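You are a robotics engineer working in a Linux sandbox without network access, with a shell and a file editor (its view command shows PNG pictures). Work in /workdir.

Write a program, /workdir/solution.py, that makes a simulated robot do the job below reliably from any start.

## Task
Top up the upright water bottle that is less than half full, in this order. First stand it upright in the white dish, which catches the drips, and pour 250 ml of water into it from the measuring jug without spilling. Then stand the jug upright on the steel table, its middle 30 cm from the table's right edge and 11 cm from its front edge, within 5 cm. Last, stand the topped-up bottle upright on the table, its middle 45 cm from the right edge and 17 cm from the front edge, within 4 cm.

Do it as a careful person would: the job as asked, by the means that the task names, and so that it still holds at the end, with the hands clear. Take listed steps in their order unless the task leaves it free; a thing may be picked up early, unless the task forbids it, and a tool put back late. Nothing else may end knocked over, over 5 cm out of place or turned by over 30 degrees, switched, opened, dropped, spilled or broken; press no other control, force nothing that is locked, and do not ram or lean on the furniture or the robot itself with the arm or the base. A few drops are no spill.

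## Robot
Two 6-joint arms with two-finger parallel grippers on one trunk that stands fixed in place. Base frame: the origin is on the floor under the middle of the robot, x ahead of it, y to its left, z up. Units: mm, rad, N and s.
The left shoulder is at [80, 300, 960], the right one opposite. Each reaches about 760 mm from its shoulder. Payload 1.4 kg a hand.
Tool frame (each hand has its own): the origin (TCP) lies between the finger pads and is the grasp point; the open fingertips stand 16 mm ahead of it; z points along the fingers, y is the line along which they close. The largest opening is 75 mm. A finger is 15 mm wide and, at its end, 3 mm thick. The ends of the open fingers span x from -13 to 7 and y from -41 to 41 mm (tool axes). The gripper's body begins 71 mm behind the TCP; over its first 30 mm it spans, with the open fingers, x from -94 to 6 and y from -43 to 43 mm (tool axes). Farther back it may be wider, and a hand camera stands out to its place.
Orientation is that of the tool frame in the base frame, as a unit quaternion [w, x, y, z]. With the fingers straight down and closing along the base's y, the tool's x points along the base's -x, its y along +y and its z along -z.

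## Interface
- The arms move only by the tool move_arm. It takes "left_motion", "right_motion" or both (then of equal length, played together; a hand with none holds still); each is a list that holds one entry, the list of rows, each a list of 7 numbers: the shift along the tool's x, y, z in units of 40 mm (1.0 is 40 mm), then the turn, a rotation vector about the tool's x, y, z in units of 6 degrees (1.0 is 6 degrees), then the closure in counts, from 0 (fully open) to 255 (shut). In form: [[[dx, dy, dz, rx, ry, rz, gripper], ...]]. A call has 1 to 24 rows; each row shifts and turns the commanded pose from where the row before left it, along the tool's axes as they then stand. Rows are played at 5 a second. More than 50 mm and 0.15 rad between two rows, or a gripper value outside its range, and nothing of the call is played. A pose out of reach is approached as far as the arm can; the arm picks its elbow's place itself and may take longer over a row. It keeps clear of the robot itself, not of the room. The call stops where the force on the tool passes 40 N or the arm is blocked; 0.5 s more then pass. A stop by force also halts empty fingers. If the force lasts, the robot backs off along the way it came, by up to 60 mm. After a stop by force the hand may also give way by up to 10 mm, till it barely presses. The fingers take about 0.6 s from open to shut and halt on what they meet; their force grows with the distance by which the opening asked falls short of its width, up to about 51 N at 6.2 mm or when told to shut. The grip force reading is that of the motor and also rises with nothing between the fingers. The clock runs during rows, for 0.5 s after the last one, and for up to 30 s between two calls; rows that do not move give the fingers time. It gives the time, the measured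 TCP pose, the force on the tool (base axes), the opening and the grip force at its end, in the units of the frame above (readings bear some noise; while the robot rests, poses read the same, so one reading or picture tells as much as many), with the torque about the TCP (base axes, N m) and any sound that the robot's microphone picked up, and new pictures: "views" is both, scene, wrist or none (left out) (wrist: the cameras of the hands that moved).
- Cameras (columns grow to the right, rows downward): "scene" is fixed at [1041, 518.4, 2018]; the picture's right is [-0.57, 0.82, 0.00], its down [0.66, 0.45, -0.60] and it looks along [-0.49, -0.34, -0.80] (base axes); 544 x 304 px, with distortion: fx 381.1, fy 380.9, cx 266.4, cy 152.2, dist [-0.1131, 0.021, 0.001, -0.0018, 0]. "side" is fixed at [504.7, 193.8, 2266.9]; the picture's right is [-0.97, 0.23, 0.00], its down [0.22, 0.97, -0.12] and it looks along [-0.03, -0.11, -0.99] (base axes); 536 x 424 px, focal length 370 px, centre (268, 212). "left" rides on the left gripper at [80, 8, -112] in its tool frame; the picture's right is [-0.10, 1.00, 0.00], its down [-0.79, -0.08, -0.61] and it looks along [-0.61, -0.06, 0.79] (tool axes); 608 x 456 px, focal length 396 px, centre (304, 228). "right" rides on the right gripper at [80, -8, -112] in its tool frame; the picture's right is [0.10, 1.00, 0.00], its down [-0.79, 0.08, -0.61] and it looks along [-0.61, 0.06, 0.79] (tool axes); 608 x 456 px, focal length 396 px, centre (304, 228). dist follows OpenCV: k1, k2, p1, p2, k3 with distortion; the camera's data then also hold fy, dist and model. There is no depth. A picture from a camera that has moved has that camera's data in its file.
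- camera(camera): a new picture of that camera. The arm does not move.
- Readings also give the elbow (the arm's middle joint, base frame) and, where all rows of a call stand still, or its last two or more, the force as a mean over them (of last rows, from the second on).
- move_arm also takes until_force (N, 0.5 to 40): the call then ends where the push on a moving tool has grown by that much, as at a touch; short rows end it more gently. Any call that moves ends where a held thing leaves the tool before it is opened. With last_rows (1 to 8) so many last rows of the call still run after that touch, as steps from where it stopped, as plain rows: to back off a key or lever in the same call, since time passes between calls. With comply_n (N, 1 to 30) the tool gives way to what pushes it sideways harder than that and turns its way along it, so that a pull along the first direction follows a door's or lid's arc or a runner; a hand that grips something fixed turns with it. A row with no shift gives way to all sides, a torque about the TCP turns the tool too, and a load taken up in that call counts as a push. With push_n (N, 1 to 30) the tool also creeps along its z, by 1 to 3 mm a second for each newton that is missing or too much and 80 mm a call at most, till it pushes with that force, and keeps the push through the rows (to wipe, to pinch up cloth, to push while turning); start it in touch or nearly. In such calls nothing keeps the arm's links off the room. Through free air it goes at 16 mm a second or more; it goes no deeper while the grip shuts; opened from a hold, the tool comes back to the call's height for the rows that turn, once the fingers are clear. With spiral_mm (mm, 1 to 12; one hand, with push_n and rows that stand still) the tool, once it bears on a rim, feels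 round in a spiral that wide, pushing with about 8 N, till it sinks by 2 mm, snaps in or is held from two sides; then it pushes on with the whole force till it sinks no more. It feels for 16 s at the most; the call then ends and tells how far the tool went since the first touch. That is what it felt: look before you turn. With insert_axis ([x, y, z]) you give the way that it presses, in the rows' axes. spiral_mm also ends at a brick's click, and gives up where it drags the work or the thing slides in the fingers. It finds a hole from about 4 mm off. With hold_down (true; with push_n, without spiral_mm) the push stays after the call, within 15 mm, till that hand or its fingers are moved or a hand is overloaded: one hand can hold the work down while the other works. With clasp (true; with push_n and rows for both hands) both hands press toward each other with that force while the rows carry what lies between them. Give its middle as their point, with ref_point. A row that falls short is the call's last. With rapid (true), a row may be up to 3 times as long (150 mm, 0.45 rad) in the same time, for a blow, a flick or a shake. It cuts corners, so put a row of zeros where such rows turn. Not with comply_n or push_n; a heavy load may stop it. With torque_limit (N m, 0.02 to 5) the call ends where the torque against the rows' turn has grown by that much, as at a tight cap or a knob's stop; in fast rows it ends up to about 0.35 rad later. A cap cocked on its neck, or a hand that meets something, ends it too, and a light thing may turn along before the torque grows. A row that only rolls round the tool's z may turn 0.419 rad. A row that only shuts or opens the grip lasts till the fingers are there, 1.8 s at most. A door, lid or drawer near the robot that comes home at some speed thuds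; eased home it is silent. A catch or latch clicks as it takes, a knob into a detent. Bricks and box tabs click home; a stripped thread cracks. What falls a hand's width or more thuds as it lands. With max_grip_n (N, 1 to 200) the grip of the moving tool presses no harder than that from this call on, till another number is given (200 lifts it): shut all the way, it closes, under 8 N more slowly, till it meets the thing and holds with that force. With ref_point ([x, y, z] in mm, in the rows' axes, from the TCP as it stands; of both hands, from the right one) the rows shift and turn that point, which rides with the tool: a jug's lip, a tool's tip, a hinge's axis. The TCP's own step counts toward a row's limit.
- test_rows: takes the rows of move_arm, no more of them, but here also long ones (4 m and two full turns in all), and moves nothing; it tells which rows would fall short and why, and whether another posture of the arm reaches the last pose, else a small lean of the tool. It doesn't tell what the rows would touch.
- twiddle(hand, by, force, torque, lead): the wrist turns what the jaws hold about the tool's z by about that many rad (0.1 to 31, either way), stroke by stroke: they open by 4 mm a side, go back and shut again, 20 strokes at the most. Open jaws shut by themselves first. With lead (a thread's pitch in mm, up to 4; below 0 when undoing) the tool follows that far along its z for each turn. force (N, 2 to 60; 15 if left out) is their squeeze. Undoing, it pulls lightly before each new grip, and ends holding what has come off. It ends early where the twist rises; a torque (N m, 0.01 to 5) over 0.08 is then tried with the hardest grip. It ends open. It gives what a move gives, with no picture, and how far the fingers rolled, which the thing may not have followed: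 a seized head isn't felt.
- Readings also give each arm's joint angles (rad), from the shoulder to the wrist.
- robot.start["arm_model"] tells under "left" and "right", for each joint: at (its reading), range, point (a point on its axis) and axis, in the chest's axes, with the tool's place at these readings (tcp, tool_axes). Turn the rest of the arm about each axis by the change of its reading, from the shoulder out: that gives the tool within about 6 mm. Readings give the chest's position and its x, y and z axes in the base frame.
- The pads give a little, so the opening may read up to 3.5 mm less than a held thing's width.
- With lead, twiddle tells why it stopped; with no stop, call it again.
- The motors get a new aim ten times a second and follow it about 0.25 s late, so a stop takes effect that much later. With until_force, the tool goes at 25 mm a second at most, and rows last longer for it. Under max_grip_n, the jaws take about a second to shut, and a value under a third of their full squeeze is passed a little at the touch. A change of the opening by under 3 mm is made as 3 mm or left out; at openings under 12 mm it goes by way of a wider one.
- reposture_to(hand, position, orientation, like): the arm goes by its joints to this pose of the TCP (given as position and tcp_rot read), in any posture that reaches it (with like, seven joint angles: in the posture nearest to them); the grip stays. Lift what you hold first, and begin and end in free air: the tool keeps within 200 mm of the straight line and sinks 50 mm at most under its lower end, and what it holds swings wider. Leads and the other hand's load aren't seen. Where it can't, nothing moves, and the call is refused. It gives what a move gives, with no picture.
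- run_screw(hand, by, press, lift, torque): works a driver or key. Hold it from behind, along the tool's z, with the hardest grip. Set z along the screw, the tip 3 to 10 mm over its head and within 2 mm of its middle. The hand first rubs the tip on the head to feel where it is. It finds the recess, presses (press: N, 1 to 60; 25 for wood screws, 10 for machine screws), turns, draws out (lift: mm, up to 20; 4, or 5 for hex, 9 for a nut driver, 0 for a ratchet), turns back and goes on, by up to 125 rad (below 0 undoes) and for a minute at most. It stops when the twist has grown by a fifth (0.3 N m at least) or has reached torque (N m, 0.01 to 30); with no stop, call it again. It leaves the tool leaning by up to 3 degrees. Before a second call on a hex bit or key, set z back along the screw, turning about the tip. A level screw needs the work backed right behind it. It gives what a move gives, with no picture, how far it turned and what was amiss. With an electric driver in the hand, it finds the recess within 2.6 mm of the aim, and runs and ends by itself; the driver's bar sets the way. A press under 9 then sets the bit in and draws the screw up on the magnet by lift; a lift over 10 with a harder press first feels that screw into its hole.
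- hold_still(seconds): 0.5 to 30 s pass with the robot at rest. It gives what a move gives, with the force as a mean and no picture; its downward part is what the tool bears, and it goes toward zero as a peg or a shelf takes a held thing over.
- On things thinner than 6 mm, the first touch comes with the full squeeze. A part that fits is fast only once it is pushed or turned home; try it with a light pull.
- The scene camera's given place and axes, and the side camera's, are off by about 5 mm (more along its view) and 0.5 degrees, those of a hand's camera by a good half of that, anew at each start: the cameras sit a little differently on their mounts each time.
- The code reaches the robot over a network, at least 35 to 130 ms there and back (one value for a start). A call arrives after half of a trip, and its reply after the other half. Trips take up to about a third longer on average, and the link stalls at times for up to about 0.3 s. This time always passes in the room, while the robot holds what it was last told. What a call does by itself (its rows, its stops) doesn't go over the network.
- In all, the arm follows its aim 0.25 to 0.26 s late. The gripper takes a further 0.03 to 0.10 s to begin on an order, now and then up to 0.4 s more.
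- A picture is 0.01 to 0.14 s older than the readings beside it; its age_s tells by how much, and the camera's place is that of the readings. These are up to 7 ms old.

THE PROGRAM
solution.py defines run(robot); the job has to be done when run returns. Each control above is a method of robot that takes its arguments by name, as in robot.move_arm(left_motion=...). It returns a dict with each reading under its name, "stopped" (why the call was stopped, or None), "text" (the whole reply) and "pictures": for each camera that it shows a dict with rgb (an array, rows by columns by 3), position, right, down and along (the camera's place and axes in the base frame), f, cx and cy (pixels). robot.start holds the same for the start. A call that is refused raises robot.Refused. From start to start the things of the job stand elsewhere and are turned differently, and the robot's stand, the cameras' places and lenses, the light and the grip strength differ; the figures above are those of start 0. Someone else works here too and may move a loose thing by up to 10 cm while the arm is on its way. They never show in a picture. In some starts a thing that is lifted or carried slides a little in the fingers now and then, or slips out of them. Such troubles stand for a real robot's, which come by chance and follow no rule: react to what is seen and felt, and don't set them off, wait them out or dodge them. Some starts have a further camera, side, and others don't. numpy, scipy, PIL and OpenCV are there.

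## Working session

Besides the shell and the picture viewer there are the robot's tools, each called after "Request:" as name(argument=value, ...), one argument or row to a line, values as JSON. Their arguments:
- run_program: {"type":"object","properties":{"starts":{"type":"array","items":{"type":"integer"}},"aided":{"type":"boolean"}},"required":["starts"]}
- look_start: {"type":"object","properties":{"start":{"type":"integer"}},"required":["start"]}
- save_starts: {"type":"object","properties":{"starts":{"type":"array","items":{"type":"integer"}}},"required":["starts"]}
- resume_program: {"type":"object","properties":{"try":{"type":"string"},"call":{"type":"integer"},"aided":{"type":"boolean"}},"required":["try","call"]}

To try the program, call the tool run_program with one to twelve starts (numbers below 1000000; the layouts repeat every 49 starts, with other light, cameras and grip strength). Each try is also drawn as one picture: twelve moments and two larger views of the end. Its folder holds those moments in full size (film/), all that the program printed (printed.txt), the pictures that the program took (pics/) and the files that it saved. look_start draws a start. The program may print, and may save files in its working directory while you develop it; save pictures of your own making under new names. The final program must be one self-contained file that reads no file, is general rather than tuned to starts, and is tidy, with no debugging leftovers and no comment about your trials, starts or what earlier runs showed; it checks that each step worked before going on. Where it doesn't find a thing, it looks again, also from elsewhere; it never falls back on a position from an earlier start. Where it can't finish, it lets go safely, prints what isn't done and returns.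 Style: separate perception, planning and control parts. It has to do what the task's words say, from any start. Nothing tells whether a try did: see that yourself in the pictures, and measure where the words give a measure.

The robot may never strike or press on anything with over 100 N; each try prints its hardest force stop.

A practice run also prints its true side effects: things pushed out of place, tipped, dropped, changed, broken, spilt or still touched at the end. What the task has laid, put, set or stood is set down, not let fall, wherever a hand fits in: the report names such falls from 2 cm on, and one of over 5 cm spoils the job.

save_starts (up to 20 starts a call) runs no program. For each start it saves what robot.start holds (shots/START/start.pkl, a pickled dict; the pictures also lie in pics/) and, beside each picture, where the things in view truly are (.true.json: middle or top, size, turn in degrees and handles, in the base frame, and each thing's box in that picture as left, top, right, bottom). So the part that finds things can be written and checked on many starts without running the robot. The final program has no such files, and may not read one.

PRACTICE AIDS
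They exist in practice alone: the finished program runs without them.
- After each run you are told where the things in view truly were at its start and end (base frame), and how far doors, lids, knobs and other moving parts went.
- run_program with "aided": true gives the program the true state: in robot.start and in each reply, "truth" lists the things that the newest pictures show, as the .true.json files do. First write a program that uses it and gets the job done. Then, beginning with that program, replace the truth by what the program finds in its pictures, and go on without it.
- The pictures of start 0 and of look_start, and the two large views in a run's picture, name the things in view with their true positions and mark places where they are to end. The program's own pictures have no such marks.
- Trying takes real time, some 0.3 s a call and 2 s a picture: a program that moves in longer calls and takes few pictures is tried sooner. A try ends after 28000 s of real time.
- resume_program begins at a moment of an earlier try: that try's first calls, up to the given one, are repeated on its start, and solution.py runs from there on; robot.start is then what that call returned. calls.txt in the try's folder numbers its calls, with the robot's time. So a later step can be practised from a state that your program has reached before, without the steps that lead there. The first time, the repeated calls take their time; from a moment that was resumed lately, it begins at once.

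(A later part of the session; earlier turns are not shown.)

```bash
cd /workdir; cat src/00_head.py src/10_geometry.py src/20_shapes.py
```

```text
"""Tops up the part-filled water bottle with 250 ml from the measuring jug.

Perception fits the contours of the dish, the bottle, the jug and the table to the pictures of
the hand cameras, and one filter estimates their places together with the errors of both arms.
Planning picks views, grips, places and routes from that estimate. Control moves the soft arms,
pours by the water level seen in the bottle, and checks each step before it takes the next.
Units: mm, rad, N, s and ml.
"""
from collections import namedtuple

import cv2
import numpy as np
from scipy.linalg import block_diag
from scipy.spatial.transform import Rotation

HANDS = ("left", "right")
AMOUNT = 250.0
JUG_GOAL, JUG_LEEWAY = np.array([110.0, 300.0, 0.0]), 50.0  # from the table's front right corner
BOTTLE_GOAL, BOTTLE_LEEWAY = np.array([170.0, 450.0, 0.0]), 40.0
DISH_LEEWAY = 50.0
RANDOM = np.random.default_rng(0)


class Setback(Exception):
    """A step did not work out; the job looks again and plans anew."""


# ======================================================================================
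# Geometry (poses are 4 by 4 frames, or arrays of them)
# ======================================================================================

rad = np.radians
UP = np.array([0.0, 0.0, 1.0])


def norm(v):
    return np.sqrt(np.einsum("...c,...c->...", v, v))


def unit(v):
    v = np.asarray(v, float)
    return v / (norm(v)[..., None] + 1e-12)


def wrap(angle):
    return (angle + np.pi) % (2 * np.pi) - np.pi


def heading(angle):
    return np.stack([np.cos(angle), np.sin(angle), np.zeros(np.shape(angle))], -1)


def bearing(v):
    return np.arctan2(v[..., 1], v[..., 0])


def skew(v):
    return np.cross(np.eye(3), np.asarray(v)[..., None, :])


def rotation(vector):
    angle = norm(np.asarray(vector, float))[..., None, None]
    cross = skew(unit(vector))
    return np.eye(3) + np.sin(angle) * cross + (1 - np.cos(angle)) * cross @ cross


def nearest_rotation(matrix):
    u, _, vt = np.linalg.svd(matrix)
    return u @ vt


def pose(position=(0, 0, 0), axes=np.eye(3)):
    result = np.zeros(np.broadcast_shapes(np.shape(position)[:-1], np.shape(axes)[:-2]) + (4, 4))
    result[..., :3, :3], result[..., :3, 3], result[..., 3, 3] = axes, position, 1
    return result


def origin(frame):
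    return frame[..., :3, 3]


def inverse(frame):
    back = frame[..., :3, :3].swapaxes(-1, -2)
    return pose(-(back @ frame[..., :3, 3:])[..., 0], back)


def apply(frame, points):
    points = np.asarray(points, float)
    moved = np.atleast_2d(points) @ frame[..., :3, :3].swapaxes(-1, -2) + frame[..., None, :3, 3]
    return moved[..., 0, :] if points.ndim == 1 else moved


def shifted(frame, shift):
    return pose(origin(frame) + shift, frame[..., :3, :3])


def nudged(frame, step):
    """The frame after a shift (3 numbers) and a turn (3 numbers) along its own axes."""
    return frame @ pose(step[..., :3], rotation(step[..., 3:]))


def step_between(a, b):
    """The step for which nudged(a, step) is b."""
    change = inverse(a) @ b
    turn = Rotation.from_matrix(change[..., :3, :3].reshape(-1, 3, 3)).as_rotvec()
    return np.concatenate([origin(change), turn.reshape(origin(change).shape)], -1)


def line_between(a, b, count):
    """So many poses on the straight way from a to b, without a itself."""
    shares = np.arange(1, count + 1)[:, None] / count
    return nudged(a[..., None, :, :], step_between(a, b)[..., None, :] * shares)


def adjoint(frame):
    """Turns a small step along the frame's own axes into one along the outer axes."""
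    axes = frame[:3, :3]
    return np.block([[axes, skew(origin(frame)) @ axes], [np.zeros((3, 3)), axes]])


def standing(position, yaw=0.0):
    return pose(position, rotation(np.multiply.outer(yaw, UP)))


def yaw_of(frame):
    return bearing(frame[..., :3, 0])


def tilt_of(frame):
    return np.arccos(np.clip(frame[..., 2, 2], -1, 1))


def apart(a, b):
    """The level distance between two points."""
    return norm((a - b)[..., :2])


def tool_pose(position, azimuth, pitch):
    """A tool that points toward the azimuth, dips by the pitch and closes level."""
    return standing(position, azimuth) @ pose(axes=rotation(np.multiply.outer(pitch + np.pi / 2, (0, 1, 0))))


def combinations(*choices):
    """For each list of choices, its value in every combination with the others."""
    return [grid.ravel() for grid in np.meshgrid(*choices, indexing="ij")]


def lattice(xs, ys, zs=(0,)):
    return np.stack(combinations(xs, ys, zs), 1).astype(float)


def circle(radius, height, count):
    """Points of a level circle, with their outward directions."""
    outward = heading(np.arange(count) * 2 * np.pi / count)
    return outward * radius + UP * height, outward


def resampled(line, spacing):
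    """Evenly spaced points of a polyline, with its directions there."""
    line = np.asarray(line, float)
    length = np.r_[0, np.cumsum(norm(np.diff(line, axis=0)))]
    at = np.linspace(0, length[-1], int(length[-1] / spacing) + 2)
    points = np.stack([np.interp(at, length, column) for column in line.T], 1)
    return points, unit(np.gradient(points, axis=0))


class Chain:
    """The joints of one arm. A posture is six joint angles."""
    JOINTS = [0, 1, 3, 4, 5, 6]
    STIFFNESS = np.array([80, 80, 80, 10, 10, 10]) * 1e3  # N mm for each rad
    LEAST_ELBOW = 0.5

    def __init__(self, model, chest):
        def column(key):
            return np.array(model[key], float)[self.JOINTS]

        self.zero = column("at")
        self.low, self.high = column("range").T
        self.low[2] = self.LEAST_ELBOW - 0.06
        self.points, self.axes = apply(chest, column("point")), unit(column("axis") @ chest[:3, :3].T)
        self.tool = chest @ pose(model["tcp"], nearest_rotation(np.transpose(model["tool_axes"])))
        self.screws = np.zeros((6, 4, 4))
        self.screws[:, :3, :3], self.screws[:, :3, 3] = skew(self.axes), np.cross(self.points, self.axes)

    def forward(self, posture):
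        """The tool's pose, and a point and the direction of each joint's axis."""
        angles = (posture - self.zero)[..., None, None]
        moves = np.eye(4) + np.sin(angles) * self.screws + (1 - np.cos(angles)) * (self.screws @ self.screws)
        for k in range(1, 6):
            moves[..., k, :, :] = moves[..., k - 1, :, :] @ moves[..., k, :, :]
        turns = moves[..., :3, :3]
        return (moves[..., 5, :, :] @ self.tool, (turns @ self.points[..., None])[..., 0] + origin(moves),
                (turns @ self.axes[..., None])[..., 0])

    def solve(self, tools):
        """The postures for these tool poses, joint ranges aside, and by how much they miss."""
        posture = np.broadcast_to([0, 0.4, 1.5, 0.2, np.pi / 2, 0], tools.shape[:-2] + (6,)).copy()
        wrist = apply(tools, (-43, 0, -200))
        turn = bearing(wrist - self.points[0]) - bearing(self.points[3] - self.points[0])
        posture[..., 0] = self.zero[0] + turn * self.axes[0, 2]
        for count in range(12):
            tool, points, axes = self.forward(posture)
            twist = np.cross(tool[..., :3, :3], tools[..., :3, :3], axis=-2).sum(-1) / 2
            error = np.concatenate([origin(tools) - origin(tool), 200 * twist], -1)
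            if norm(error).max() < 0.02:
                break
            rows = np.concatenate([np.cross(axes, origin(tool)[..., None, :] - points), 200 * axes], -1)
            rows[..., 2, :] *= (posture[..., 2:3] > self.LEAST_ELBOW) | (count < 8)
            step = np.linalg.solve(rows @ rows.swapaxes(-1, -2) + 25 * np.eye(6), rows @ error[..., None])[..., 0]
            posture += step / np.maximum(np.abs(step).max(-1, keepdims=True) / 0.6, 1)
            posture[..., 2] = np.maximum(posture[..., 2], self.LEAST_ELBOW)
        return posture, norm(error)

    def margin(self, posture):
        """How far a posture is from the joints' limits, and from having the wrist over the shoulder."""
        links = np.diff(self.points[:4], axis=0) @ (heading(self.zero[0]) + 1j * UP)
        bends = np.cumsum((posture - self.zero)[..., :3] * (0, 1, 1), -1)
        reach = (links * np.exp(-1j * bends)).real.sum(-1)
        return np.minimum(np.minimum(posture - self.low, self.high - posture).min(-1), (reach - 60) / 400)

    def sag(self, posture, centre):
        """How far each joint gives way to 1 N that hangs at this point of the tool."""
        tool, points, axes = self.forward(posture)
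        return np.cross(axes, origin(tool @ pose(centre))[..., None, :] - points)[..., 2] / self.STIFFNESS


# ======================================================================================
# Perception: the shapes of the things (origin in the middle of the foot, z up)
# ======================================================================================

EDGE, BRIGHT, BLUE, RIDGE, GLINT = range(5)  # how a contour shows in a picture


def labelled(points, normals, kind):
    """A contour: its points, their outward normals across the line of sight, and their kinds."""
    return points, normals, np.full(len(points), kind)


def curve_contour(eye, points, directions, outward, kind):
    normals = unit(np.cross(points - eye, directions))
    normals *= np.where((normals * outward).sum(1) < 0, -1, 1)[:, None]
    return labelled(points, normals, kind)


def ring_contour(eye, radius, height, count, kind):
    points, outward = circle(radius, height, count)
    return curve_contour(eye, points, np.cross(UP, outward), outward, kind)


def joined(*contours):
    return [np.concatenate(column) for column in zip(*contours)]


def chosen(contour, keep):
    return [column[keep] for column in contour]


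class Solid:
    """A body of revolution, given by (radius, height) pairs from the foot up."""
    HULL = ()  # upright cylinders (x, radius, bottom, top) that enclose the whole thing
    BLUENESS = (-0.6, 0.35)  # the range of log(blue / red) in its middle
    ROUND = True

    def __init__(self, profile, spacing):
        self.samples, directions = resampled(profile, spacing)
        self.slopes = -directions[:, 0] / np.maximum(directions[:, 1], 1e-3)
        self.axis = np.outer(np.linspace(0.1, 0.85, 12) * profile[-1][1], UP)
        self.skin = np.concatenate([circle(radius, height, radius // 7 + 1)[0] + (x, 0, 0)
                                    for x, radius, bottom, top in self.HULL
                                    for height in np.linspace(bottom, top, (top - bottom) // 70 + 2)])

    def radius_at(self, height):
        return np.interp(height, self.samples[:, 1], self.samples[:, 0], left=-99, right=-99)

    def distance(self, points):
        x, radius, bottom, top = np.transpose(self.HULL)
        beside = np.hypot(points[..., :1] - x, points[..., 1:2]) - radius
        beyond = np.maximum(bottom - points[..., 2:], points[..., 2:] - top)
        return box_distance(np.stack([beside, beyond], -1)).min(-1)

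    def covers(self, eye, points, margin, in_front=True):
        """Whether the lines of sight to the points pass through the body."""
        rays = points - eye
        radii, heights = self.samples.T
        rise = np.where(np.abs(rays[:, 2:]) < 1e-6, 1e-6, rays[:, 2:])
        nearest = -(rays[:, :2] @ eye[:2])[:, None] / (rays[:, :2] ** 2).sum(1, keepdims=True)
        reach = np.c_[(heights - eye[2]) / rise, nearest]
        limits = np.c_[np.broadcast_to(radii, (len(rays), len(radii))), self.radius_at(eye[2] + nearest * rise)]
        inside = (norm(eye[:2] + reach[..., None] * rays[:, None, :2]) < limits + margin) & (reach > 0)
        return (inside & (reach < 1) if in_front else inside).any(1)

    def silhouette(self, eye, kind):
        radii, heights = self.samples.T
        cosine = (radii - self.slopes * (eye[2] - heights)) / max(norm(eye[:2]), 1e-3)
        keep = np.tile(np.abs(cosine) < 1, 2)
        half = np.arccos(np.clip(cosine, -1, 1))
        outward = heading(bearing(eye) + np.r_[half, -half])[:, :2]
        points = np.c_[outward * np.tile(radii, 2)[:, None], np.tile(heights, 2)][keep]
        return labelled(points, unit(np.c_[outward, np.tile(self.slopes, 2)])[keep], kind)

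    def outer(self, eye, *contours):
        """Those contour points that stand against the background."""
        contour = joined(*contours)
        return chosen(contour, ~self.covers(eye, contour[0], -0.4, in_front=False))


def box_distance(excess):
    """The signed distance to a box, from how far a point lies outside it along each axis."""
    return norm(np.maximum(excess, 0)) + np.minimum(excess.max(-1), 0)


class Dish(Solid):
    HULL = [(0, 61, 0, 41)]
    FLOOR = np.array([0.0, 0.0, 4.0])
    SLACK = 22.0  # between its wall and a bottle in its middle

    def __init__(self):
        super().__init__([(50.7, 0), (58.5, 38)], 5)

    def contours(self, eye):
        return joined(ring_contour(eye, 61.2, 40, 64, BRIGHT),
                      self.outer(eye, self.silhouette(eye, EDGE), ring_contour(eye, 50.7, 0, 28, EDGE)))


class Bottle(Solid):
    HULL = [(0, 32, 0, 195), (0, 16, 195, 233)]
    BLUENESS = (0.05, 3)
    MOUTH = np.array([0.0, 0.0, 232.5])
    WALL, EMPTY_WEIGHT = 1.5, 0.25

    def __init__(self):
        super().__init__([(28.3, 1.5), (31.7, 6.5), (31.9, 48), (31.6, 86), (31.2, 98), (29.6, 110),
                          (27.6, 122), (25.4, 134), (26.5, 146), (29.1, 158), (31.4, 170), (31.3, 182),
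                          (28.5, 192), (22.5, 200), (17.6, 206), (12.2, 211), (12.9, 220), (12.6, 232)], 4)
        self.levels = np.arange(3.0, 232.0)
        self.volumes = np.cumsum(np.pi * (self.radius_at(self.levels) - self.WALL) ** 2) / 1000

    def volume(self, level):
        return np.interp(level, self.levels, self.volumes)

    def level(self, volume):
        return np.interp(volume, self.volumes, self.levels)

    def contours(self, eye):
        return self.outer(eye, self.silhouette(eye, BLUE), ring_contour(eye, 28.3, 1.2, 36, BLUE),
                          ring_contour(eye, 12.6, 232.5, 32, BLUE))


class BareJug(Solid):
    """The jug without its spout and handle, for as long as their direction is unknown."""
    HULL = [(0, 105, 0, 145)]
    HEIGHT, SLANT, SPOUT = 144.8, 0.0675, 0.0

    def __init__(self):
        super().__init__([(50.6, 1.7), (59.9, 139.3)], 7)
        angles = np.linspace(-np.pi, np.pi, 361)
        spout = self.SPOUT * np.exp(-np.abs(angles / 0.3) ** 1.93)
        rim = heading(angles) * (58.6 + spout)[:, None] + UP * self.HEIGHT
        self.rim, self.front_rim = resampled(rim, 4.5), resampled(rim[160:201], 4.5)
        heights = np.r_[8:112:7, 112:143:3][:, None]
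        radii = 50.5 + self.SLANT * heights + spout * np.clip((heights - 122) / 22.8, 0, 1) ** 1.2
        self.wall = heading(angles) * radii[..., None] + UP * heights[..., None]
        self.wall_normals = unit(np.cross(np.gradient(self.wall, axis=1), np.gradient(self.wall, axis=0)))

    def contours(self, eye):
        points, directions = self.rim
        rim = curve_contour(eye, points, directions, points * (1, 1, 0), RIDGE)
        facing = (self.wall_normals * (self.wall - eye)).sum(-1)
        grazed = np.nonzero(facing[:, 1:] * facing[:, :-1] < 0)
        return joined(rim, self.outer(eye, labelled(self.wall[grazed], self.wall_normals[grazed], EDGE),
                                      ring_contour(eye, 50.6, 1.7, 48, EDGE)))


class Jug(BareJug):
    """x points to the spout; the handle's bar stands on the other side."""
    HULL = [(0, 56, 0, 75), (0, 60, 75, 145), (60, 11, 125, 145), (-93, 12, 28, 136), (-72, 12, 122, 137)]
    SPOUT, EMPTY_WEIGHT, ROUND = 11.6, 1.0, False
    MIDDLE = np.array([-8.0, 0.0, 0.0])
    LIP = np.array([70.3, 0.0, BareJug.HEIGHT])
    FRONT = np.array([LIP, (58.7, 0, 122), (50.6, 0, 0)])  # the wall under the lip

    def __init__(self):
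        super().__init__()
        self.bar = resampled([(-60, 0, 129.6), (-84.5, 0, 131), (-93, 0, 127.4), (-96.4, 0, 119), (-93, 0, 32)], 5)
        self.tilts = rad(np.arange(0, 96, 2))
        self.capacities = np.array([self._capacity(tilt) for tilt in self.tilts])

    def _capacity(self, tilt):
        x, z, _ = lattice(np.arange(-59, 60, 2), np.arange(5, 145, 2)).T
        widths = 2 * np.sqrt(np.maximum((47.4 + self.SLANT * z) ** 2 - x ** 2, 0))
        depths = (self.LIP[2] - z) * np.cos(tilt) - (self.LIP[0] - x) * np.sin(tilt)
        return (widths * np.clip(depths / 2 + 0.5, 0, 1)).sum() * 4 / 1000

    def capacity(self, tilt):
        """How much it holds at this tilt."""
        return np.interp(tilt, self.tilts, self.capacities)

    def brimming_tilt(self, volume):
        return np.interp(-volume, -self.capacities, self.tilts)

    def bar_sides(self, eye):
        """The bar's middle line, the direction across it as seen, and the way to its contour."""
        points, directions = self.bar
        across = unit(np.cross(points - eye, directions))
        axes = np.array([5.6, 11.3, 5.6])
        return points, across, axes ** 2 * across / norm(axes * across)[..., None]

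    def contours(self, eye):
        points, across, reach = self.bar_sides(eye)
        bar = joined(labelled(points + reach, across, EDGE), labelled(points - reach, -across, EDGE))
        return joined(super().contours(eye), chosen(bar, ~self.covers(eye, bar[0], 1)))


class TableTop:
    """The origin is the front right corner. The front edge and a seam near the right edge glint."""
    ROUND = False

    def __init__(self, width):
        lines = [((0, 0), (0, width), GLINT), ((0, 38), (250, 38), GLINT), ((0, 0), (210, 0), EDGE)]
        self.lines = [(*resampled(np.c_[(start, end), (0, 0)], 6), kind) for start, end, kind in lines]

    def contours(self, eye):
        return joined(*(curve_contour(eye, points, directions, np.cross(directions, UP), kind)
                        for points, directions, kind in self.lines))


class Balls:
    """An arm, as far as it hides things."""

    def __init__(self, centres, radii):
        self.centres, self.radii = centres, radii

    def covers(self, eye, points, margin):
        return (self.sight_gaps(eye, points) < margin).any(-1)

    def sight_gaps(self, eye, points):
        """By how much each line of sight misses each ball."""
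        rays, centres = (points - eye)[..., None, :], self.centres - eye[..., None, :]
        shares = np.clip((rays * centres).sum(-1) / norm(rays) ** 2, 0, 1)
        return norm(rays * shares[..., None] - centres) - self.radii


TABLE, CORNER = TableTop(1200), TableTop(250)
DISH, BOTTLE, JUG, BARE_JUG = Dish(), Bottle(), Jug(), BareJug()
WATER_WEIGHT = 0.00981  # N for each ml
```

```bash
cd /workdir; cat src/30_edges.py src/50_world.py
```

```text
# ======================================================================================
# Perception: pictures, and the fit of a shape's contours to their edges
# ======================================================================================

# The own gripper in the left hand's picture, wide open and shut (the right one is mirrored).
FINGERS_OPEN = np.array([
    [(197, 188), (158, 238), (36, 350), (25, 378), (100, 456), (207, 456), (208, 205)],
    [(403, 170), (447, 218), (557, 303), (603, 380), (560, 456), (432, 456), (397, 200)]])
FINGERS_SHUT = np.array([
    [(299, 178), (275, 228), (197, 335), (186, 362), (170, 456), (315, 456), (305, 195)],
    [(305, 178), (335, 226), (418, 318), (440, 372), (520, 456), (315, 456), (300, 195)]])
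RACK = np.array([(110, 424), (305, 418), (305, 366), (590, 348), (560, 456), (110, 456)])
RACK_SHUT = np.array([(90, 412), (175, 378), (450, 356), (525, 395), (525, 456), (90, 456)])


class Picture:
    """One camera picture with its lens, the pixels not hidden by the hand, and its edges."""

    def __init__(self, name, data, opening=75.0, scale=1.0):
        self.name = name
        self.frame = pose(data["position"], nearest_rotation(np.c_[data["right"], data["down"], data["along"]]))
        self.focal = np.array([data["f"], data.get("fy", data["f"])]) * scale
        self.centre = np.array([data["cx"], data["cy"]]) * scale - 0.5
        self.distortion = data.get("dist")
        self.rgb = cv2.resize(np.asarray(data["rgb"], np.uint8), None, fx=scale, fy=scale, interpolation=cv2.INTER_AREA)
        self.log = np.log(cv2.GaussianBlur(self.rgb.astype(np.float32), (0, 0), 0.8) + 20)
        self.clear = self._clear_pixels(opening)
        self._maps = {}

    def _clear_pixels(self, opening):
        hidden = np.zeros((456, 608), np.uint8)
        share = np.clip(opening / 75, 0, 1)
        for part in [*(FINGERS_OPEN * share + FINGERS_SHUT * (1 - share)), RACK * share + RACK_SHUT * (1 - share)]:
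            cv2.fillPoly(hidden, [np.int32(part)], 1)
        hidden = cv2.flip(hidden, 1) if self.name == "right" else hidden
        hidden = cv2.dilate(hidden, cv2.getStructuringElement(cv2.MORPH_ELLIPSE, (27, 27)))
        hidden = cv2.resize(hidden, self.rgb.shape[1::-1], interpolation=cv2.INTER_NEAREST)
        hidden[:3], hidden[-3:], hidden[:, :3], hidden[:, -3:] = 1, 1, 1, 1
        return hidden == 0

    def pixels(self, points):
        """Where points, given in the camera's frame, show."""
        xy = points[..., :2] / np.maximum(points[..., 2:], 1.0)
        if self.distortion is not None:
            k1, k2, p1, p2, k3 = self.distortion
            x, y = xy[..., 0], xy[..., 1]
            r2 = np.minimum(x * x + y * y, 1.5)
            scale = 1 + r2 * (k1 + r2 * (k2 + r2 * k3))
            xy = np.stack([x * scale + 2 * p1 * x * y + p2 * (r2 + 2 * x * x),
                           y * scale + 2 * p2 * x * y + p1 * (r2 + 2 * y * y)], -1)
        return xy * self.focal + self.centre

    def lookup(self, image, pixels):
        """The nearest pixel's value; the border's for what lies outside."""
        rows, columns = self.clear.shape
        return image[..., np.clip(np.rint(pixels[..., 1]), 0, rows - 1).astype(int),
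                     np.clip(np.rint(pixels[..., 0]), 0, columns - 1).astype(int)]

    def sees(self, points, blockers=()):
        """Which points show. blockers are (solid, pose in the camera's frame) pairs."""
        seen = (points[..., 2] > 30) & self.lookup(self.clear, self.pixels(points))
        for solid, frame in blockers:
            back = inverse(frame)
            seen &= ~solid.covers(origin(back), apply(back, points.reshape(-1, 3)), margin=3).reshape(seen.shape)
        return seen

    def depth_in_view(self, points):
        """How many pixels the points show inside the clear part of the picture (below 0 outside)."""
        if "depth" not in self._maps:
            inner, outer = (cv2.distanceTransform(np.uint8(mask), cv2.DIST_L2, 3) for mask in (self.clear, ~self.clear))
            self._maps["depth"] = inner - outer
        pixels = self.pixels(points)
        beyond = norm(pixels - np.clip(pixels, 0, self.clear.shape[::-1]))
        return np.maximum(self.lookup(self._maps["depth"], pixels) - beyond, -1000) - 1000 * (points[..., 2] < 30)

    def sample(self, pixels):
        """Log colours at sub-pixel places (an array of rows by columns by 2)."""
        pixels = np.ascontiguousarray(np.clip(pixels, -9999, 9999), np.float32)
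        return cv2.remap(self.log, pixels, None, cv2.INTER_LINEAR, borderMode=cv2.BORDER_REPLICATE)

    def strength(self, kinds, pixels, normals, offsets):
        """Evidence (0 to 1) for each contour point at each offset along its outward normal."""
        along = normals[:, ::-1] * (1, -1)
        line = pixels[:, None] + offsets[:, None] * normals[:, None]

        def band(across):
            places = line + across * normals[:, None]
            return [self.sample(places + side * along[:, None]) for side in (-2, 0, 2)]

        def mean(across):
            return sum(band(across)) / 3

        before, middle, after = band(0)
        middle = (before + middle + after) / 3
        return edge_evidence(kinds[:, None], mean(-1) - mean(1), (after - before) / 2,
                             middle - mean(-2.5), middle - mean(2.5))

    def coarse_map(self, kind, sector):
        """Evidence near each pixel for a contour whose normal lies in one of 16 sectors."""
        sector %= 16 if kind in (BRIGHT, BLUE) else 8
        if (kind, sector) not in self._maps:
            normal = heading(sector * np.pi / 8)[:2]
            along = normal[::-1] * (1, -1)

            def moved(image, by):
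                return cv2.warpAffine(image, np.c_[np.eye(2), -by], image.shape[1::-1],
                                      borderMode=cv2.BORDER_REPLICATE)

            before, after = moved(self.log, -2 * along), moved(self.log, 2 * along)
            mean = (before + self.log + after) / 3
            sides = [mean - moved(mean, side * normal) for side in (-2.5, 2.5)] if kind >= RIDGE else [0, 0]
            evidence = edge_evidence(kind, moved(mean, -normal) - moved(mean, normal),
                                     (after - before) / 2, *sides)
            evidence = cv2.GaussianBlur(cv2.dilate(evidence, np.ones((3, 3))), (0, 0), 1.2)
            evidence -= 0.7 * cv2.blur(evidence, (21, 21))
            self._maps[kind, sector] = np.where(self.clear, evidence, 0.04).astype(np.float16)
        return self._maps[kind, sector]


def edge_evidence(kinds, fall, drift, over_inside, over_outside):
    """Rates colour changes across (fall) and along (drift) a contour, by the contour's kind."""
    def size(change):
        return np.sqrt(np.einsum("...c,...c->...", change, change) / 3)

    def light(change):
        return (change[..., 0] + change[..., 1] + change[..., 2]) / 3

    rules = {
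        EDGE: lambda: size(fall) / 0.05,
        BRIGHT: lambda: light(fall) / 0.10,
        BLUE: lambda: np.maximum(fall[..., 2] - fall[..., 0], 0) / 0.14 + size(fall) / 0.16,
        RIDGE: lambda: np.minimum(light(over_inside), light(over_outside)) / 0.035,
        GLINT: lambda: (np.abs(light(over_inside + over_outside)) - np.abs(light(over_inside - over_outside))
                        + 2 * size(drift)) / 0.2,
    }
    value = sum((kinds == kind) * rules[kind]() for kind in np.unique(kinds).tolist())
    value = np.maximum(value - size(drift) / 0.12, 0).astype(np.float32)
    return value / (1 + value)


class Outline:
    """The visible contour points of a shape in a picture, and how they move with its pose."""

    def __init__(self, picture, shape, frame, blockers=()):
        """frame is the shape's pose in the camera's frame."""
        points, normals, kinds = shape.contours(origin(inverse(frame)))
        seen = apply(frame, points)
        keep = picture.sees(seen, blockers)
        self.share = keep.mean() if len(keep) else 0.0
        points, self.kinds, seen = points[keep], kinds[keep], seen[keep]
        self.pixels = picture.pixels(seen)
        self.normals = unit((normals[keep] @ frame[:3, :3].T)[:, :2])
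        axes = np.broadcast_to(np.eye(3), (len(seen), 3, 3))
        motion = np.concatenate([axes, np.cross(axes, points[:, None])], 1) @ frame[:3, :3].T
        steps = np.array([0.1, 0.1, 0.1, 1e-3, 1e-3, 1e-3])[:, None]
        self.flow = (picture.pixels(seen[:, None] + motion * steps) - self.pixels[:, None]) / steps

    def coarse_scores(self, picture, steps):
        """How well the contours meet edges after each of these small steps of the pose."""
        pixels = self.pixels + np.einsum("hk,nkc->hnc", steps, self.flow)
        sectors = np.rint(np.arctan2(self.normals[:, 1], self.normals[:, 0]) * 8 / np.pi).astype(int) % 16
        total = np.zeros(len(steps))
        for kind, sector in set(zip(self.kinds.tolist(), sectors.tolist())):
            group = (self.kinds == kind) & (sectors == sector)
            total += picture.lookup(picture.coarse_map(kind, sector), pixels[:, group]).sum(1, dtype=float)
        return total / max(len(self.pixels), 1)

    def matches(self, picture, reach):
        """For each point: the offset (pixels) to the best edge within reach, and its evidence."""
        offsets = np.arange(-reach - 0.5, reach + 0.6, 0.5)
        evidence = picture.strength(self.kinds, self.pixels, self.normals, offsets)
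        inner = evidence[:, 1:-1]
        peaks = inner * (inner >= evidence[:, :-2]) * (inner >= evidence[:, 2:])
        best = 1 + np.argmax(peaks * np.exp(-0.5 * (offsets[1:-1] / reach) ** 2), 1)
        low, top, high = (evidence[np.arange(len(best)), best + k] for k in (-1, 0, 1))
        fine = np.clip(0.25 * (high - low) / np.maximum(2 * top - low - high, 1e-6), -0.25, 0.25)
        return offsets[best] + fine, peaks[np.arange(len(best)), best - 1]


Fit = namedtuple("Fit", "frame information pull score share surprise")
Fit.__doc__ = """A shape's fitted pose in the camera's frame. information and pull are the normal
equations of the edges alone, for a step from that pose; share tells how much of the contours is
in view, and surprise how many standard deviations the pose lies off the expected one."""


def refine_fit(picture, shape, expected, spread, step, blockers=(), reaches=(4, 3, 2, 1.5, 1.5)):
    """Draws a shape's contours onto the nearest edges, beginning a step off the expected pose."""
    prior = np.linalg.inv(spread)
    for reach in reaches:
        outline = Outline(picture, shape, nudged(expected, step), blockers)
        if len(outline.pixels) < 12:
            return None
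        offsets, evidence = outline.matches(picture, reach)
        rows = np.einsum("nkc,nc->nk", outline.flow, outline.normals)
        change = np.zeros(6)
        for _ in range(4):
            closeness = 1 / (1 + ((offsets - rows @ change) / (0.5 * reach)) ** 2) ** 2
            weights = evidence ** 2 * closeness * min(1.0, 100 / len(rows)) / 0.8 ** 2
            information = rows.T @ (rows * weights[:, None])
            pull = rows.T @ (weights * (offsets + rows @ step))
            change = np.linalg.solve(information + prior, pull) - step
        step = step + change
    beside = picture.strength(outline.kinds, outline.pixels, outline.normals, np.array([-8., -5., 5., 8.]))
    score = np.mean(evidence * np.sqrt(closeness)) - 0.7 * np.mean(beside)
    return Fit(nudged(expected, step), information, pull - information @ step, score, outline.share,
               np.sqrt(step @ prior @ step))


def fit_shape(picture, shape, expected, spread, blockers=(), tries=4):
    """The best fit of a shape near its expected pose (with covariance spread), or None."""
    outline = Outline(picture, shape, expected, blockers)
    if len(outline.pixels) < 12:
        return None
    root = np.linalg.cholesky(spread)
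    gain = np.einsum("nkc,kj->jnc", outline.flow, root).reshape(6, -1) / np.sqrt(len(outline.pixels))
    axes, sizes, _ = np.linalg.svd(gain, full_matrices=False)
    root = root @ axes

    def rate(draws):
        return outline.coarse_scores(picture, draws @ root.T) - 0.004 * (draws ** 2).sum(-1)

    draws = np.r_[np.zeros((1, 6)), RANDOM.normal(size=(int(np.clip(np.prod(1 + sizes[:3]) * 3, 100, 5000)), 6))]
    draws[:, :3] *= 1.3
    scores, seeds = rate(draws), []
    for _ in range(tries):
        best = draws[np.argmax(scores)]
        scores[norm((draws - best) * sizes) < 6] = -9
        for width in (3.0, 2.0, 1.5, 1.0):
            near = best + np.r_[np.zeros((1, 6)), RANDOM.normal(size=(80, 6)) * np.minimum(width / (sizes + 1e-9), 0.7)]
            best = near[np.argmax(rate(near))]
        if all(norm((best - seed) * sizes) > 1.5 for seed in seeds):
            seeds.append(best)
        if scores.max() == -9:
            break
    fits = [refine_fit(picture, shape, expected, spread, root @ seed, blockers) for seed in seeds]
    return max(filter(None, fits), key=lambda fit: fit.score - 0.004 * fit.surprise ** 2, default=None)


def scan(picture, shape, plane, low, high, blockers, count):
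    """The likeliest poses (in the camera's frame) of a shape that stands on a part of a plane."""
    tile, found = 60, []
    offsets = lattice(np.arange(-30, 30, 4), np.arange(-30, 30, 4), (-8, 0, 8))
    for middle in lattice(*(np.arange(low[k] + tile / 2, high[k] + tile / 2, tile) for k in (0, 1))):
        if picture.sees(apply(plane, middle + shape.skin)).mean() < 0.4:
            continue
        outline = Outline(picture, shape, plane @ pose(middle), blockers)
        scores = outline.coarse_scores(picture, np.c_[offsets, 0 * offsets]) * np.sqrt(outline.share)
        found.append((scores.max(), middle + offsets[np.argmax(scores)]))
    spots = []
    for _, spot in sorted(found, key=lambda entry: -entry[0]):
        if all(apart(spot, other) > 20 for other in spots):
            spots.append(spot)
    return [plane @ pose(spot) for spot in spots[:count]]


def tinted_share(picture, shape, frame, blockers):
    """How much of a shape's middle shows in the right colour."""
    points = apply(frame, shape.axis)
    colours = picture.sample(picture.pixels(points)[None])[0]
    blueness = colours[:, 2] - colours[:, 0]
    wrong = (blueness < shape.BLUENESS[0]) | (blueness > shape.BLUENESS[1])
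    return 1 - np.mean(wrong & picture.sees(points, blockers))


YAWS = rad(np.arange(0, 360, 3))


def yaw_votes(picture, frame, blockers):
    """For the jug turned by each of YAWS about the frame's z: the evidence that its handle shows as a
    pale band, and that its rim bulges to the spout."""
    frames = frame @ standing((0, 0, 0), YAWS)
    eyes = origin(inverse(frames))[:, None]
    points, _, reach = JUG.bar_sides(eyes)
    middles = picture.pixels(apply(frames, points))
    halves = picture.pixels(apply(frames, points + reach)) - middles
    inside = sum(picture.sample(middles + side * (halves - unit(halves))) for side in (-1, 0, 1)) / 3
    outside = np.maximum(*(picture.sample(middles + side * (halves + 2.5 * unit(halves))) for side in (-1, 1)))
    seen = picture.sees(apply(frames, points), [*blockers, (JUG, frame)])
    votes = (np.clip((inside - outside)[..., 0] / 0.1, -1, 1) * seen).mean(1)
    for shape, weight in ((JUG, 0.7), (BARE_JUG, -0.7)):
        points, directions = shape.front_rim
        normals = unit((np.cross(points - eyes, directions) @ frames[:, :3, :3].swapaxes(1, 2))[..., :2]).reshape(-1, 2)
        points = apply(frames, points).reshape(-1, 3)
        ridges = picture.strength(np.full(len(points), RIDGE), picture.pixels(points), normals, np.arange(-1.0, 2))
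        votes += weight * (ridges.max(1) * picture.sees(points, blockers)).reshape(len(YAWS), -1).mean(1)
    return votes


# ======================================================================================
# Perception: one estimate of the things' poses and of the errors of both arms
# ======================================================================================

TABLE_HEIGHT = 890.0


def variances(shift, turn):
    """The covariance of a pose from its standard deviations in mm and degrees."""
    return np.diag(np.r_[np.broadcast_to(shift, 3), rad(np.broadcast_to(turn, 3))] ** 2)


class Limb:
    """One arm: its readings, its load, and the errors of its base, joints, play and camera mount."""
    BASE, JOINTS, PLAY, MOUNT = (slice(k, k + 6) for k in range(0, 24, 6))
    PLAY_SPREAD = variances(2, 0.4)
    SPREAD = block_diag(variances(5, 0.5), np.diag(rad([0.8, 1, 1, 2.6, 2.3, 2.7]) ** 2), PLAY_SPREAD,
                        variances(2.5, 0.4))
    WRIST_DROOP, UNREAD_SAG = rad(1.5), 0.1
    FINGER_BALLS = np.array([(0, 2, 7, 9), (-6, 5, -14, 16), (-20, 4, -46, 28)])  # x, y, z, radius
    HAND_BALLS = np.array([(-44, 0, -100, 58), (83, 0, -121, 30), (35, 0, -120, 30), (-43, 0, -165, 45)])

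    def __init__(self, hand, start, block):
        self.hand, self.block = hand, block
        chest = pose(start["chest position"], nearest_rotation(np.transpose(start["chest axes"])))
        self.chain = Chain(start["arm_model"][hand], chest)
        self.shoulder = self.chain.points[0]
        self.error = np.zeros(24)
        self.error[self.JOINTS][3] = self.WRIST_DROOP
        self.weight, self.centre = 0.0, np.zeros(3)
        self.lead = 0.0  # of the command, to bear the weight
        self.read(start)
        self.lens = Picture(hand, start["pictures"][hand])
        self.mount = inverse(self.chain.forward(self.posture)[0]) @ self.lens.frame

    def read(self, reply):
        self.posture = np.array(reply[self.hand + "_joint angles"])[Chain.JOINTS]
        self.opening = reply[self.hand + "_gripper_width"]

    def _part(self, which):
        return nudged(np.eye(4), self.error[which])

    def _base(self):
        return pose(self.shoulder) @ self._part(self.BASE) @ pose(-self.shoulder)

    def _offsets(self, posture):
        sag = self.weight * self.chain.sag(posture, self.centre) if self.weight else 0
        return self.error[self.JOINTS] - self.UNREAD_SAG * sag

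    def _forward(self, posture):
        posture = self.posture if posture is None else posture
        tool, points, axes = self.chain.forward(posture + self._offsets(posture))
        return self._base() @ tool @ self._part(self.PLAY), points, axes

    def tool(self, posture=None):
        """Where the tool truly is at a read posture, by default the present one."""
        return self._forward(posture)[0]

    def camera(self, posture=None):
        return self.tool(posture) @ self.mount @ self._part(self.MOUNT)

    def solve(self, tools):
        """The postures that have to be read for these true tool poses, and their misses."""
        postures, misses = self.chain.solve(inverse(self._base()) @ tools @ inverse(self._part(self.PLAY)))
        return postures - self._offsets(postures), misses

    def balls(self, posture=None, opening=None):
        """Balls that enclose the hand and the arm."""
        tool, points, _ = self._forward(posture)
        finger = self.FINGER_BALLS + (0, (self.opening if opening is None else opening) / 2, 0, 0)
        hand = np.r_[finger, finger * (1, -1, 1, 1), self.HAND_BALLS]
        elbow, wrist = points[..., 2, :], points[..., 3, :]
        arm = [wrist + (elbow - wrist) * share for share in (0, 0.33, 0.67, 1)]
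        return Balls(np.concatenate([apply(tool, hand[:, :3]), np.stack(arm, -2)], -2), np.r_[hand[:, 3], [48] * 4])

    def effects(self, on_camera):
        """How each error moves the tool, or the camera, along the room's axes."""
        tool, points, axes = self._forward(None)
        return np.c_[adjoint(pose(self.shoulder)), np.c_[np.cross(points, axes), axes].T, adjoint(tool),
                     adjoint(self.camera()) * on_camera]


class Thing:
    """A thing's frame is given in the room, or in the tool of the limb that holds it."""

    def __init__(self, name, shape, block):
        self.name, self.shape, self.block = name, shape, block
        self.frame, self.holder = np.eye(4), None
        self.found = self.sure = False
        self.first_eye = None  # from where it was found, till a look from elsewhere confirms it

    @property
    def pose(self):
        return self.holder.tool() @ self.frame if self.holder else self.frame

    @property
    def spot(self):
        return origin(self.pose)

    def sighted(self, eye, anew):
        if anew and not self.holder:
            self.found, self.sure, self.first_eye = True, False, eye
        elif self.shape is not BARE_JUG and (self.first_eye is None or norm(eye - self.first_eye) > 80):
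            self.sure, self.first_eye = True, None

    def slide(self, size):
        """The covariance of a held thing's slide, which turns it about the fingers."""
        lever = adjoint(inverse(self.frame))
        return size ** 2 * lever @ variances((2.5, 0.5, 2.5), (1.2, 2.2, 2)) @ lever.T


class World:
    """An extended Kalman filter over the errors of the limbs and the poses of the things."""

    def __init__(self, start):
        self.limbs = {hand: Limb(hand, start, slice(24 * k, 24 * k + 24)) for k, hand in enumerate(HANDS)}
        self.table, self.dish, self.bottle, self.jug = (
            Thing(name, shape, slice(48 + 6 * k, 54 + 6 * k))
            for k, (name, shape) in enumerate([("table", TABLE), ("dish", DISH), ("bottle", BOTTLE), ("jug", BARE_JUG)]))
        self.loose = [self.dish, self.bottle, self.jug]
        self.spread = block_diag(Limb.SPREAD, Limb.SPREAD, np.eye(24))
        self.clock = start["clock"]
        self.place(self.table, pose((475, -530, TABLE_HEIGHT)), variances((80, 80, 0.2), (0.02, 0.02, 0.1)))
        self.table.found = False

    def other(self, limb):
        return next(other for other in self.limbs.values() if other is not limb)

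    def held_by(self, limb):
        return next((thing for thing in self.loose if thing.holder is limb), None)

    def read(self, reply):
        """Takes new readings. As an arm moves, its play changes and its load may shift."""
        self.clock = reply["clock"]
        for limb in self.limbs.values():
            before = limb.posture
            limb.read(reply)
            kept = np.exp(-norm(limb.posture - before) / 0.7)
            play = np.arange(len(self.spread))[limb.block][Limb.PLAY]
            limb.error[Limb.PLAY] *= kept
            self.spread[play] *= kept
            self.spread[:, play] *= kept
            self.spread[np.ix_(play, play)] += (1 - kept ** 2) * Limb.PLAY_SPREAD
            if self.held_by(limb):
                self.loosen(self.held_by(limb), (1 - kept) * self.held_by(limb).slide(0.7))

    def loosen(self, thing, spread):
        self.spread[thing.block, thing.block] += spread

    def place(self, thing, frame, spread, holder=None):
        """Sets a thing's pose anew, with no ties to the other estimates."""
        thing.frame, thing.holder, thing.found, thing.sure = frame, holder, True, holder is not None
        self.spread[thing.block], self.spread[:, thing.block] = 0, 0
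        self.loosen(thing, spread)

    def stand(self, thing, spot, yaw, deviation):
        """Notes that a thing stands near this spot: on the table, or the bottle in the dish."""
        height = TABLE_HEIGHT + (DISH.FLOOR[2] if thing is self.bottle and self.over_dish(spot) else 0)
        self.place(thing, standing((spot[0], spot[1], height), yaw), variances(
            (deviation, deviation, 0.7), (0.3, 0.3, 0.5 if thing.shape.ROUND else min(deviation, 15))))

    def turn(self, thing, yaw, deviation):
        """Notes how a standing thing is turned."""
        change = standing((0, 0, 0), yaw - yaw_of(thing.frame))
        thing.frame = thing.frame @ change
        self.spread[thing.block] = adjoint(change).T @ self.spread[thing.block]
        self.spread[:, thing.block] = self.spread[:, thing.block] @ adjoint(change)
        self.loosen(thing, variances(0, (0, 0, deviation)))

    def attach(self, thing, limb, pinched):
        """Notes that the fingers have shut on a thing, with this point of it midway between them."""
        frame = inverse(limb.tool()) @ thing.pose
        self.place(thing, shifted(frame, apply(frame, pinched) * (0, -1, 0)), variances(0.5, 0.5), limb)
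        self.loosen(thing, thing.slide(1))

    def over_dish(self, spot):
        return self.dish.found and apart(spot, self.dish.spot) < DISH.SLACK + 12

    def expectation(self, limb, thing):
        """The thing's pose in the limb's camera, and how each error changes it."""
        effects = np.zeros((6, len(self.spread)))
        effects[:, limb.block] -= limb.effects(on_camera=True)
        if thing.holder:
            effects[:, thing.holder.block] += thing.holder.effects(on_camera=False)
        effects = adjoint(inverse(thing.pose)) @ effects
        effects[:, thing.block] = np.eye(6)
        return inverse(limb.camera()) @ thing.pose, effects

    def forecast(self, limb, thing):
        """The thing's pose in the limb's camera, with its covariance."""
        frame, effects = self.expectation(limb, thing)
        return frame, effects @ self.spread @ effects.T + self._fit_spread(thing, frame)

    def _fit_spread(self, thing, frame, share=1.0):
        """The errors that all of a fit's points have in common; the distance is told by the size."""
        if thing is self.table:
            return variances(0.7, 0.15)
        spread = variances(0.5, (0.5, 0.5, 0.8 if thing.holder else 2.0))
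        sight = origin(inverse(frame)) * 0.006 / max(share, 0.4) ** 2
        spread[:3, :3] += np.outer(sight, sight)
        return spread

    def absorb(self, limb, thing, fit):
        total = np.zeros(len(self.spread))
        for _ in range(3):
            frame, effects = self.expectation(limb, thing)
            spread = effects @ self.spread @ effects.T + self._fit_spread(thing, frame, fit.share)
            gain = self.spread @ effects.T @ np.linalg.inv(np.eye(6) + fit.information @ spread)
            change = gain @ (fit.pull + fit.information @ (step_between(frame, fit.frame) + effects @ total)) - total
            total += change
            for each in self.limbs.values():
                each.error += change[each.block]
            for each in [self.table, *self.loose]:
                each.frame = nudged(each.frame, change[each.block])
        self.spread -= gain @ fit.information @ effects @ self.spread
        self.spread = (self.spread + self.spread.T) / 2
```

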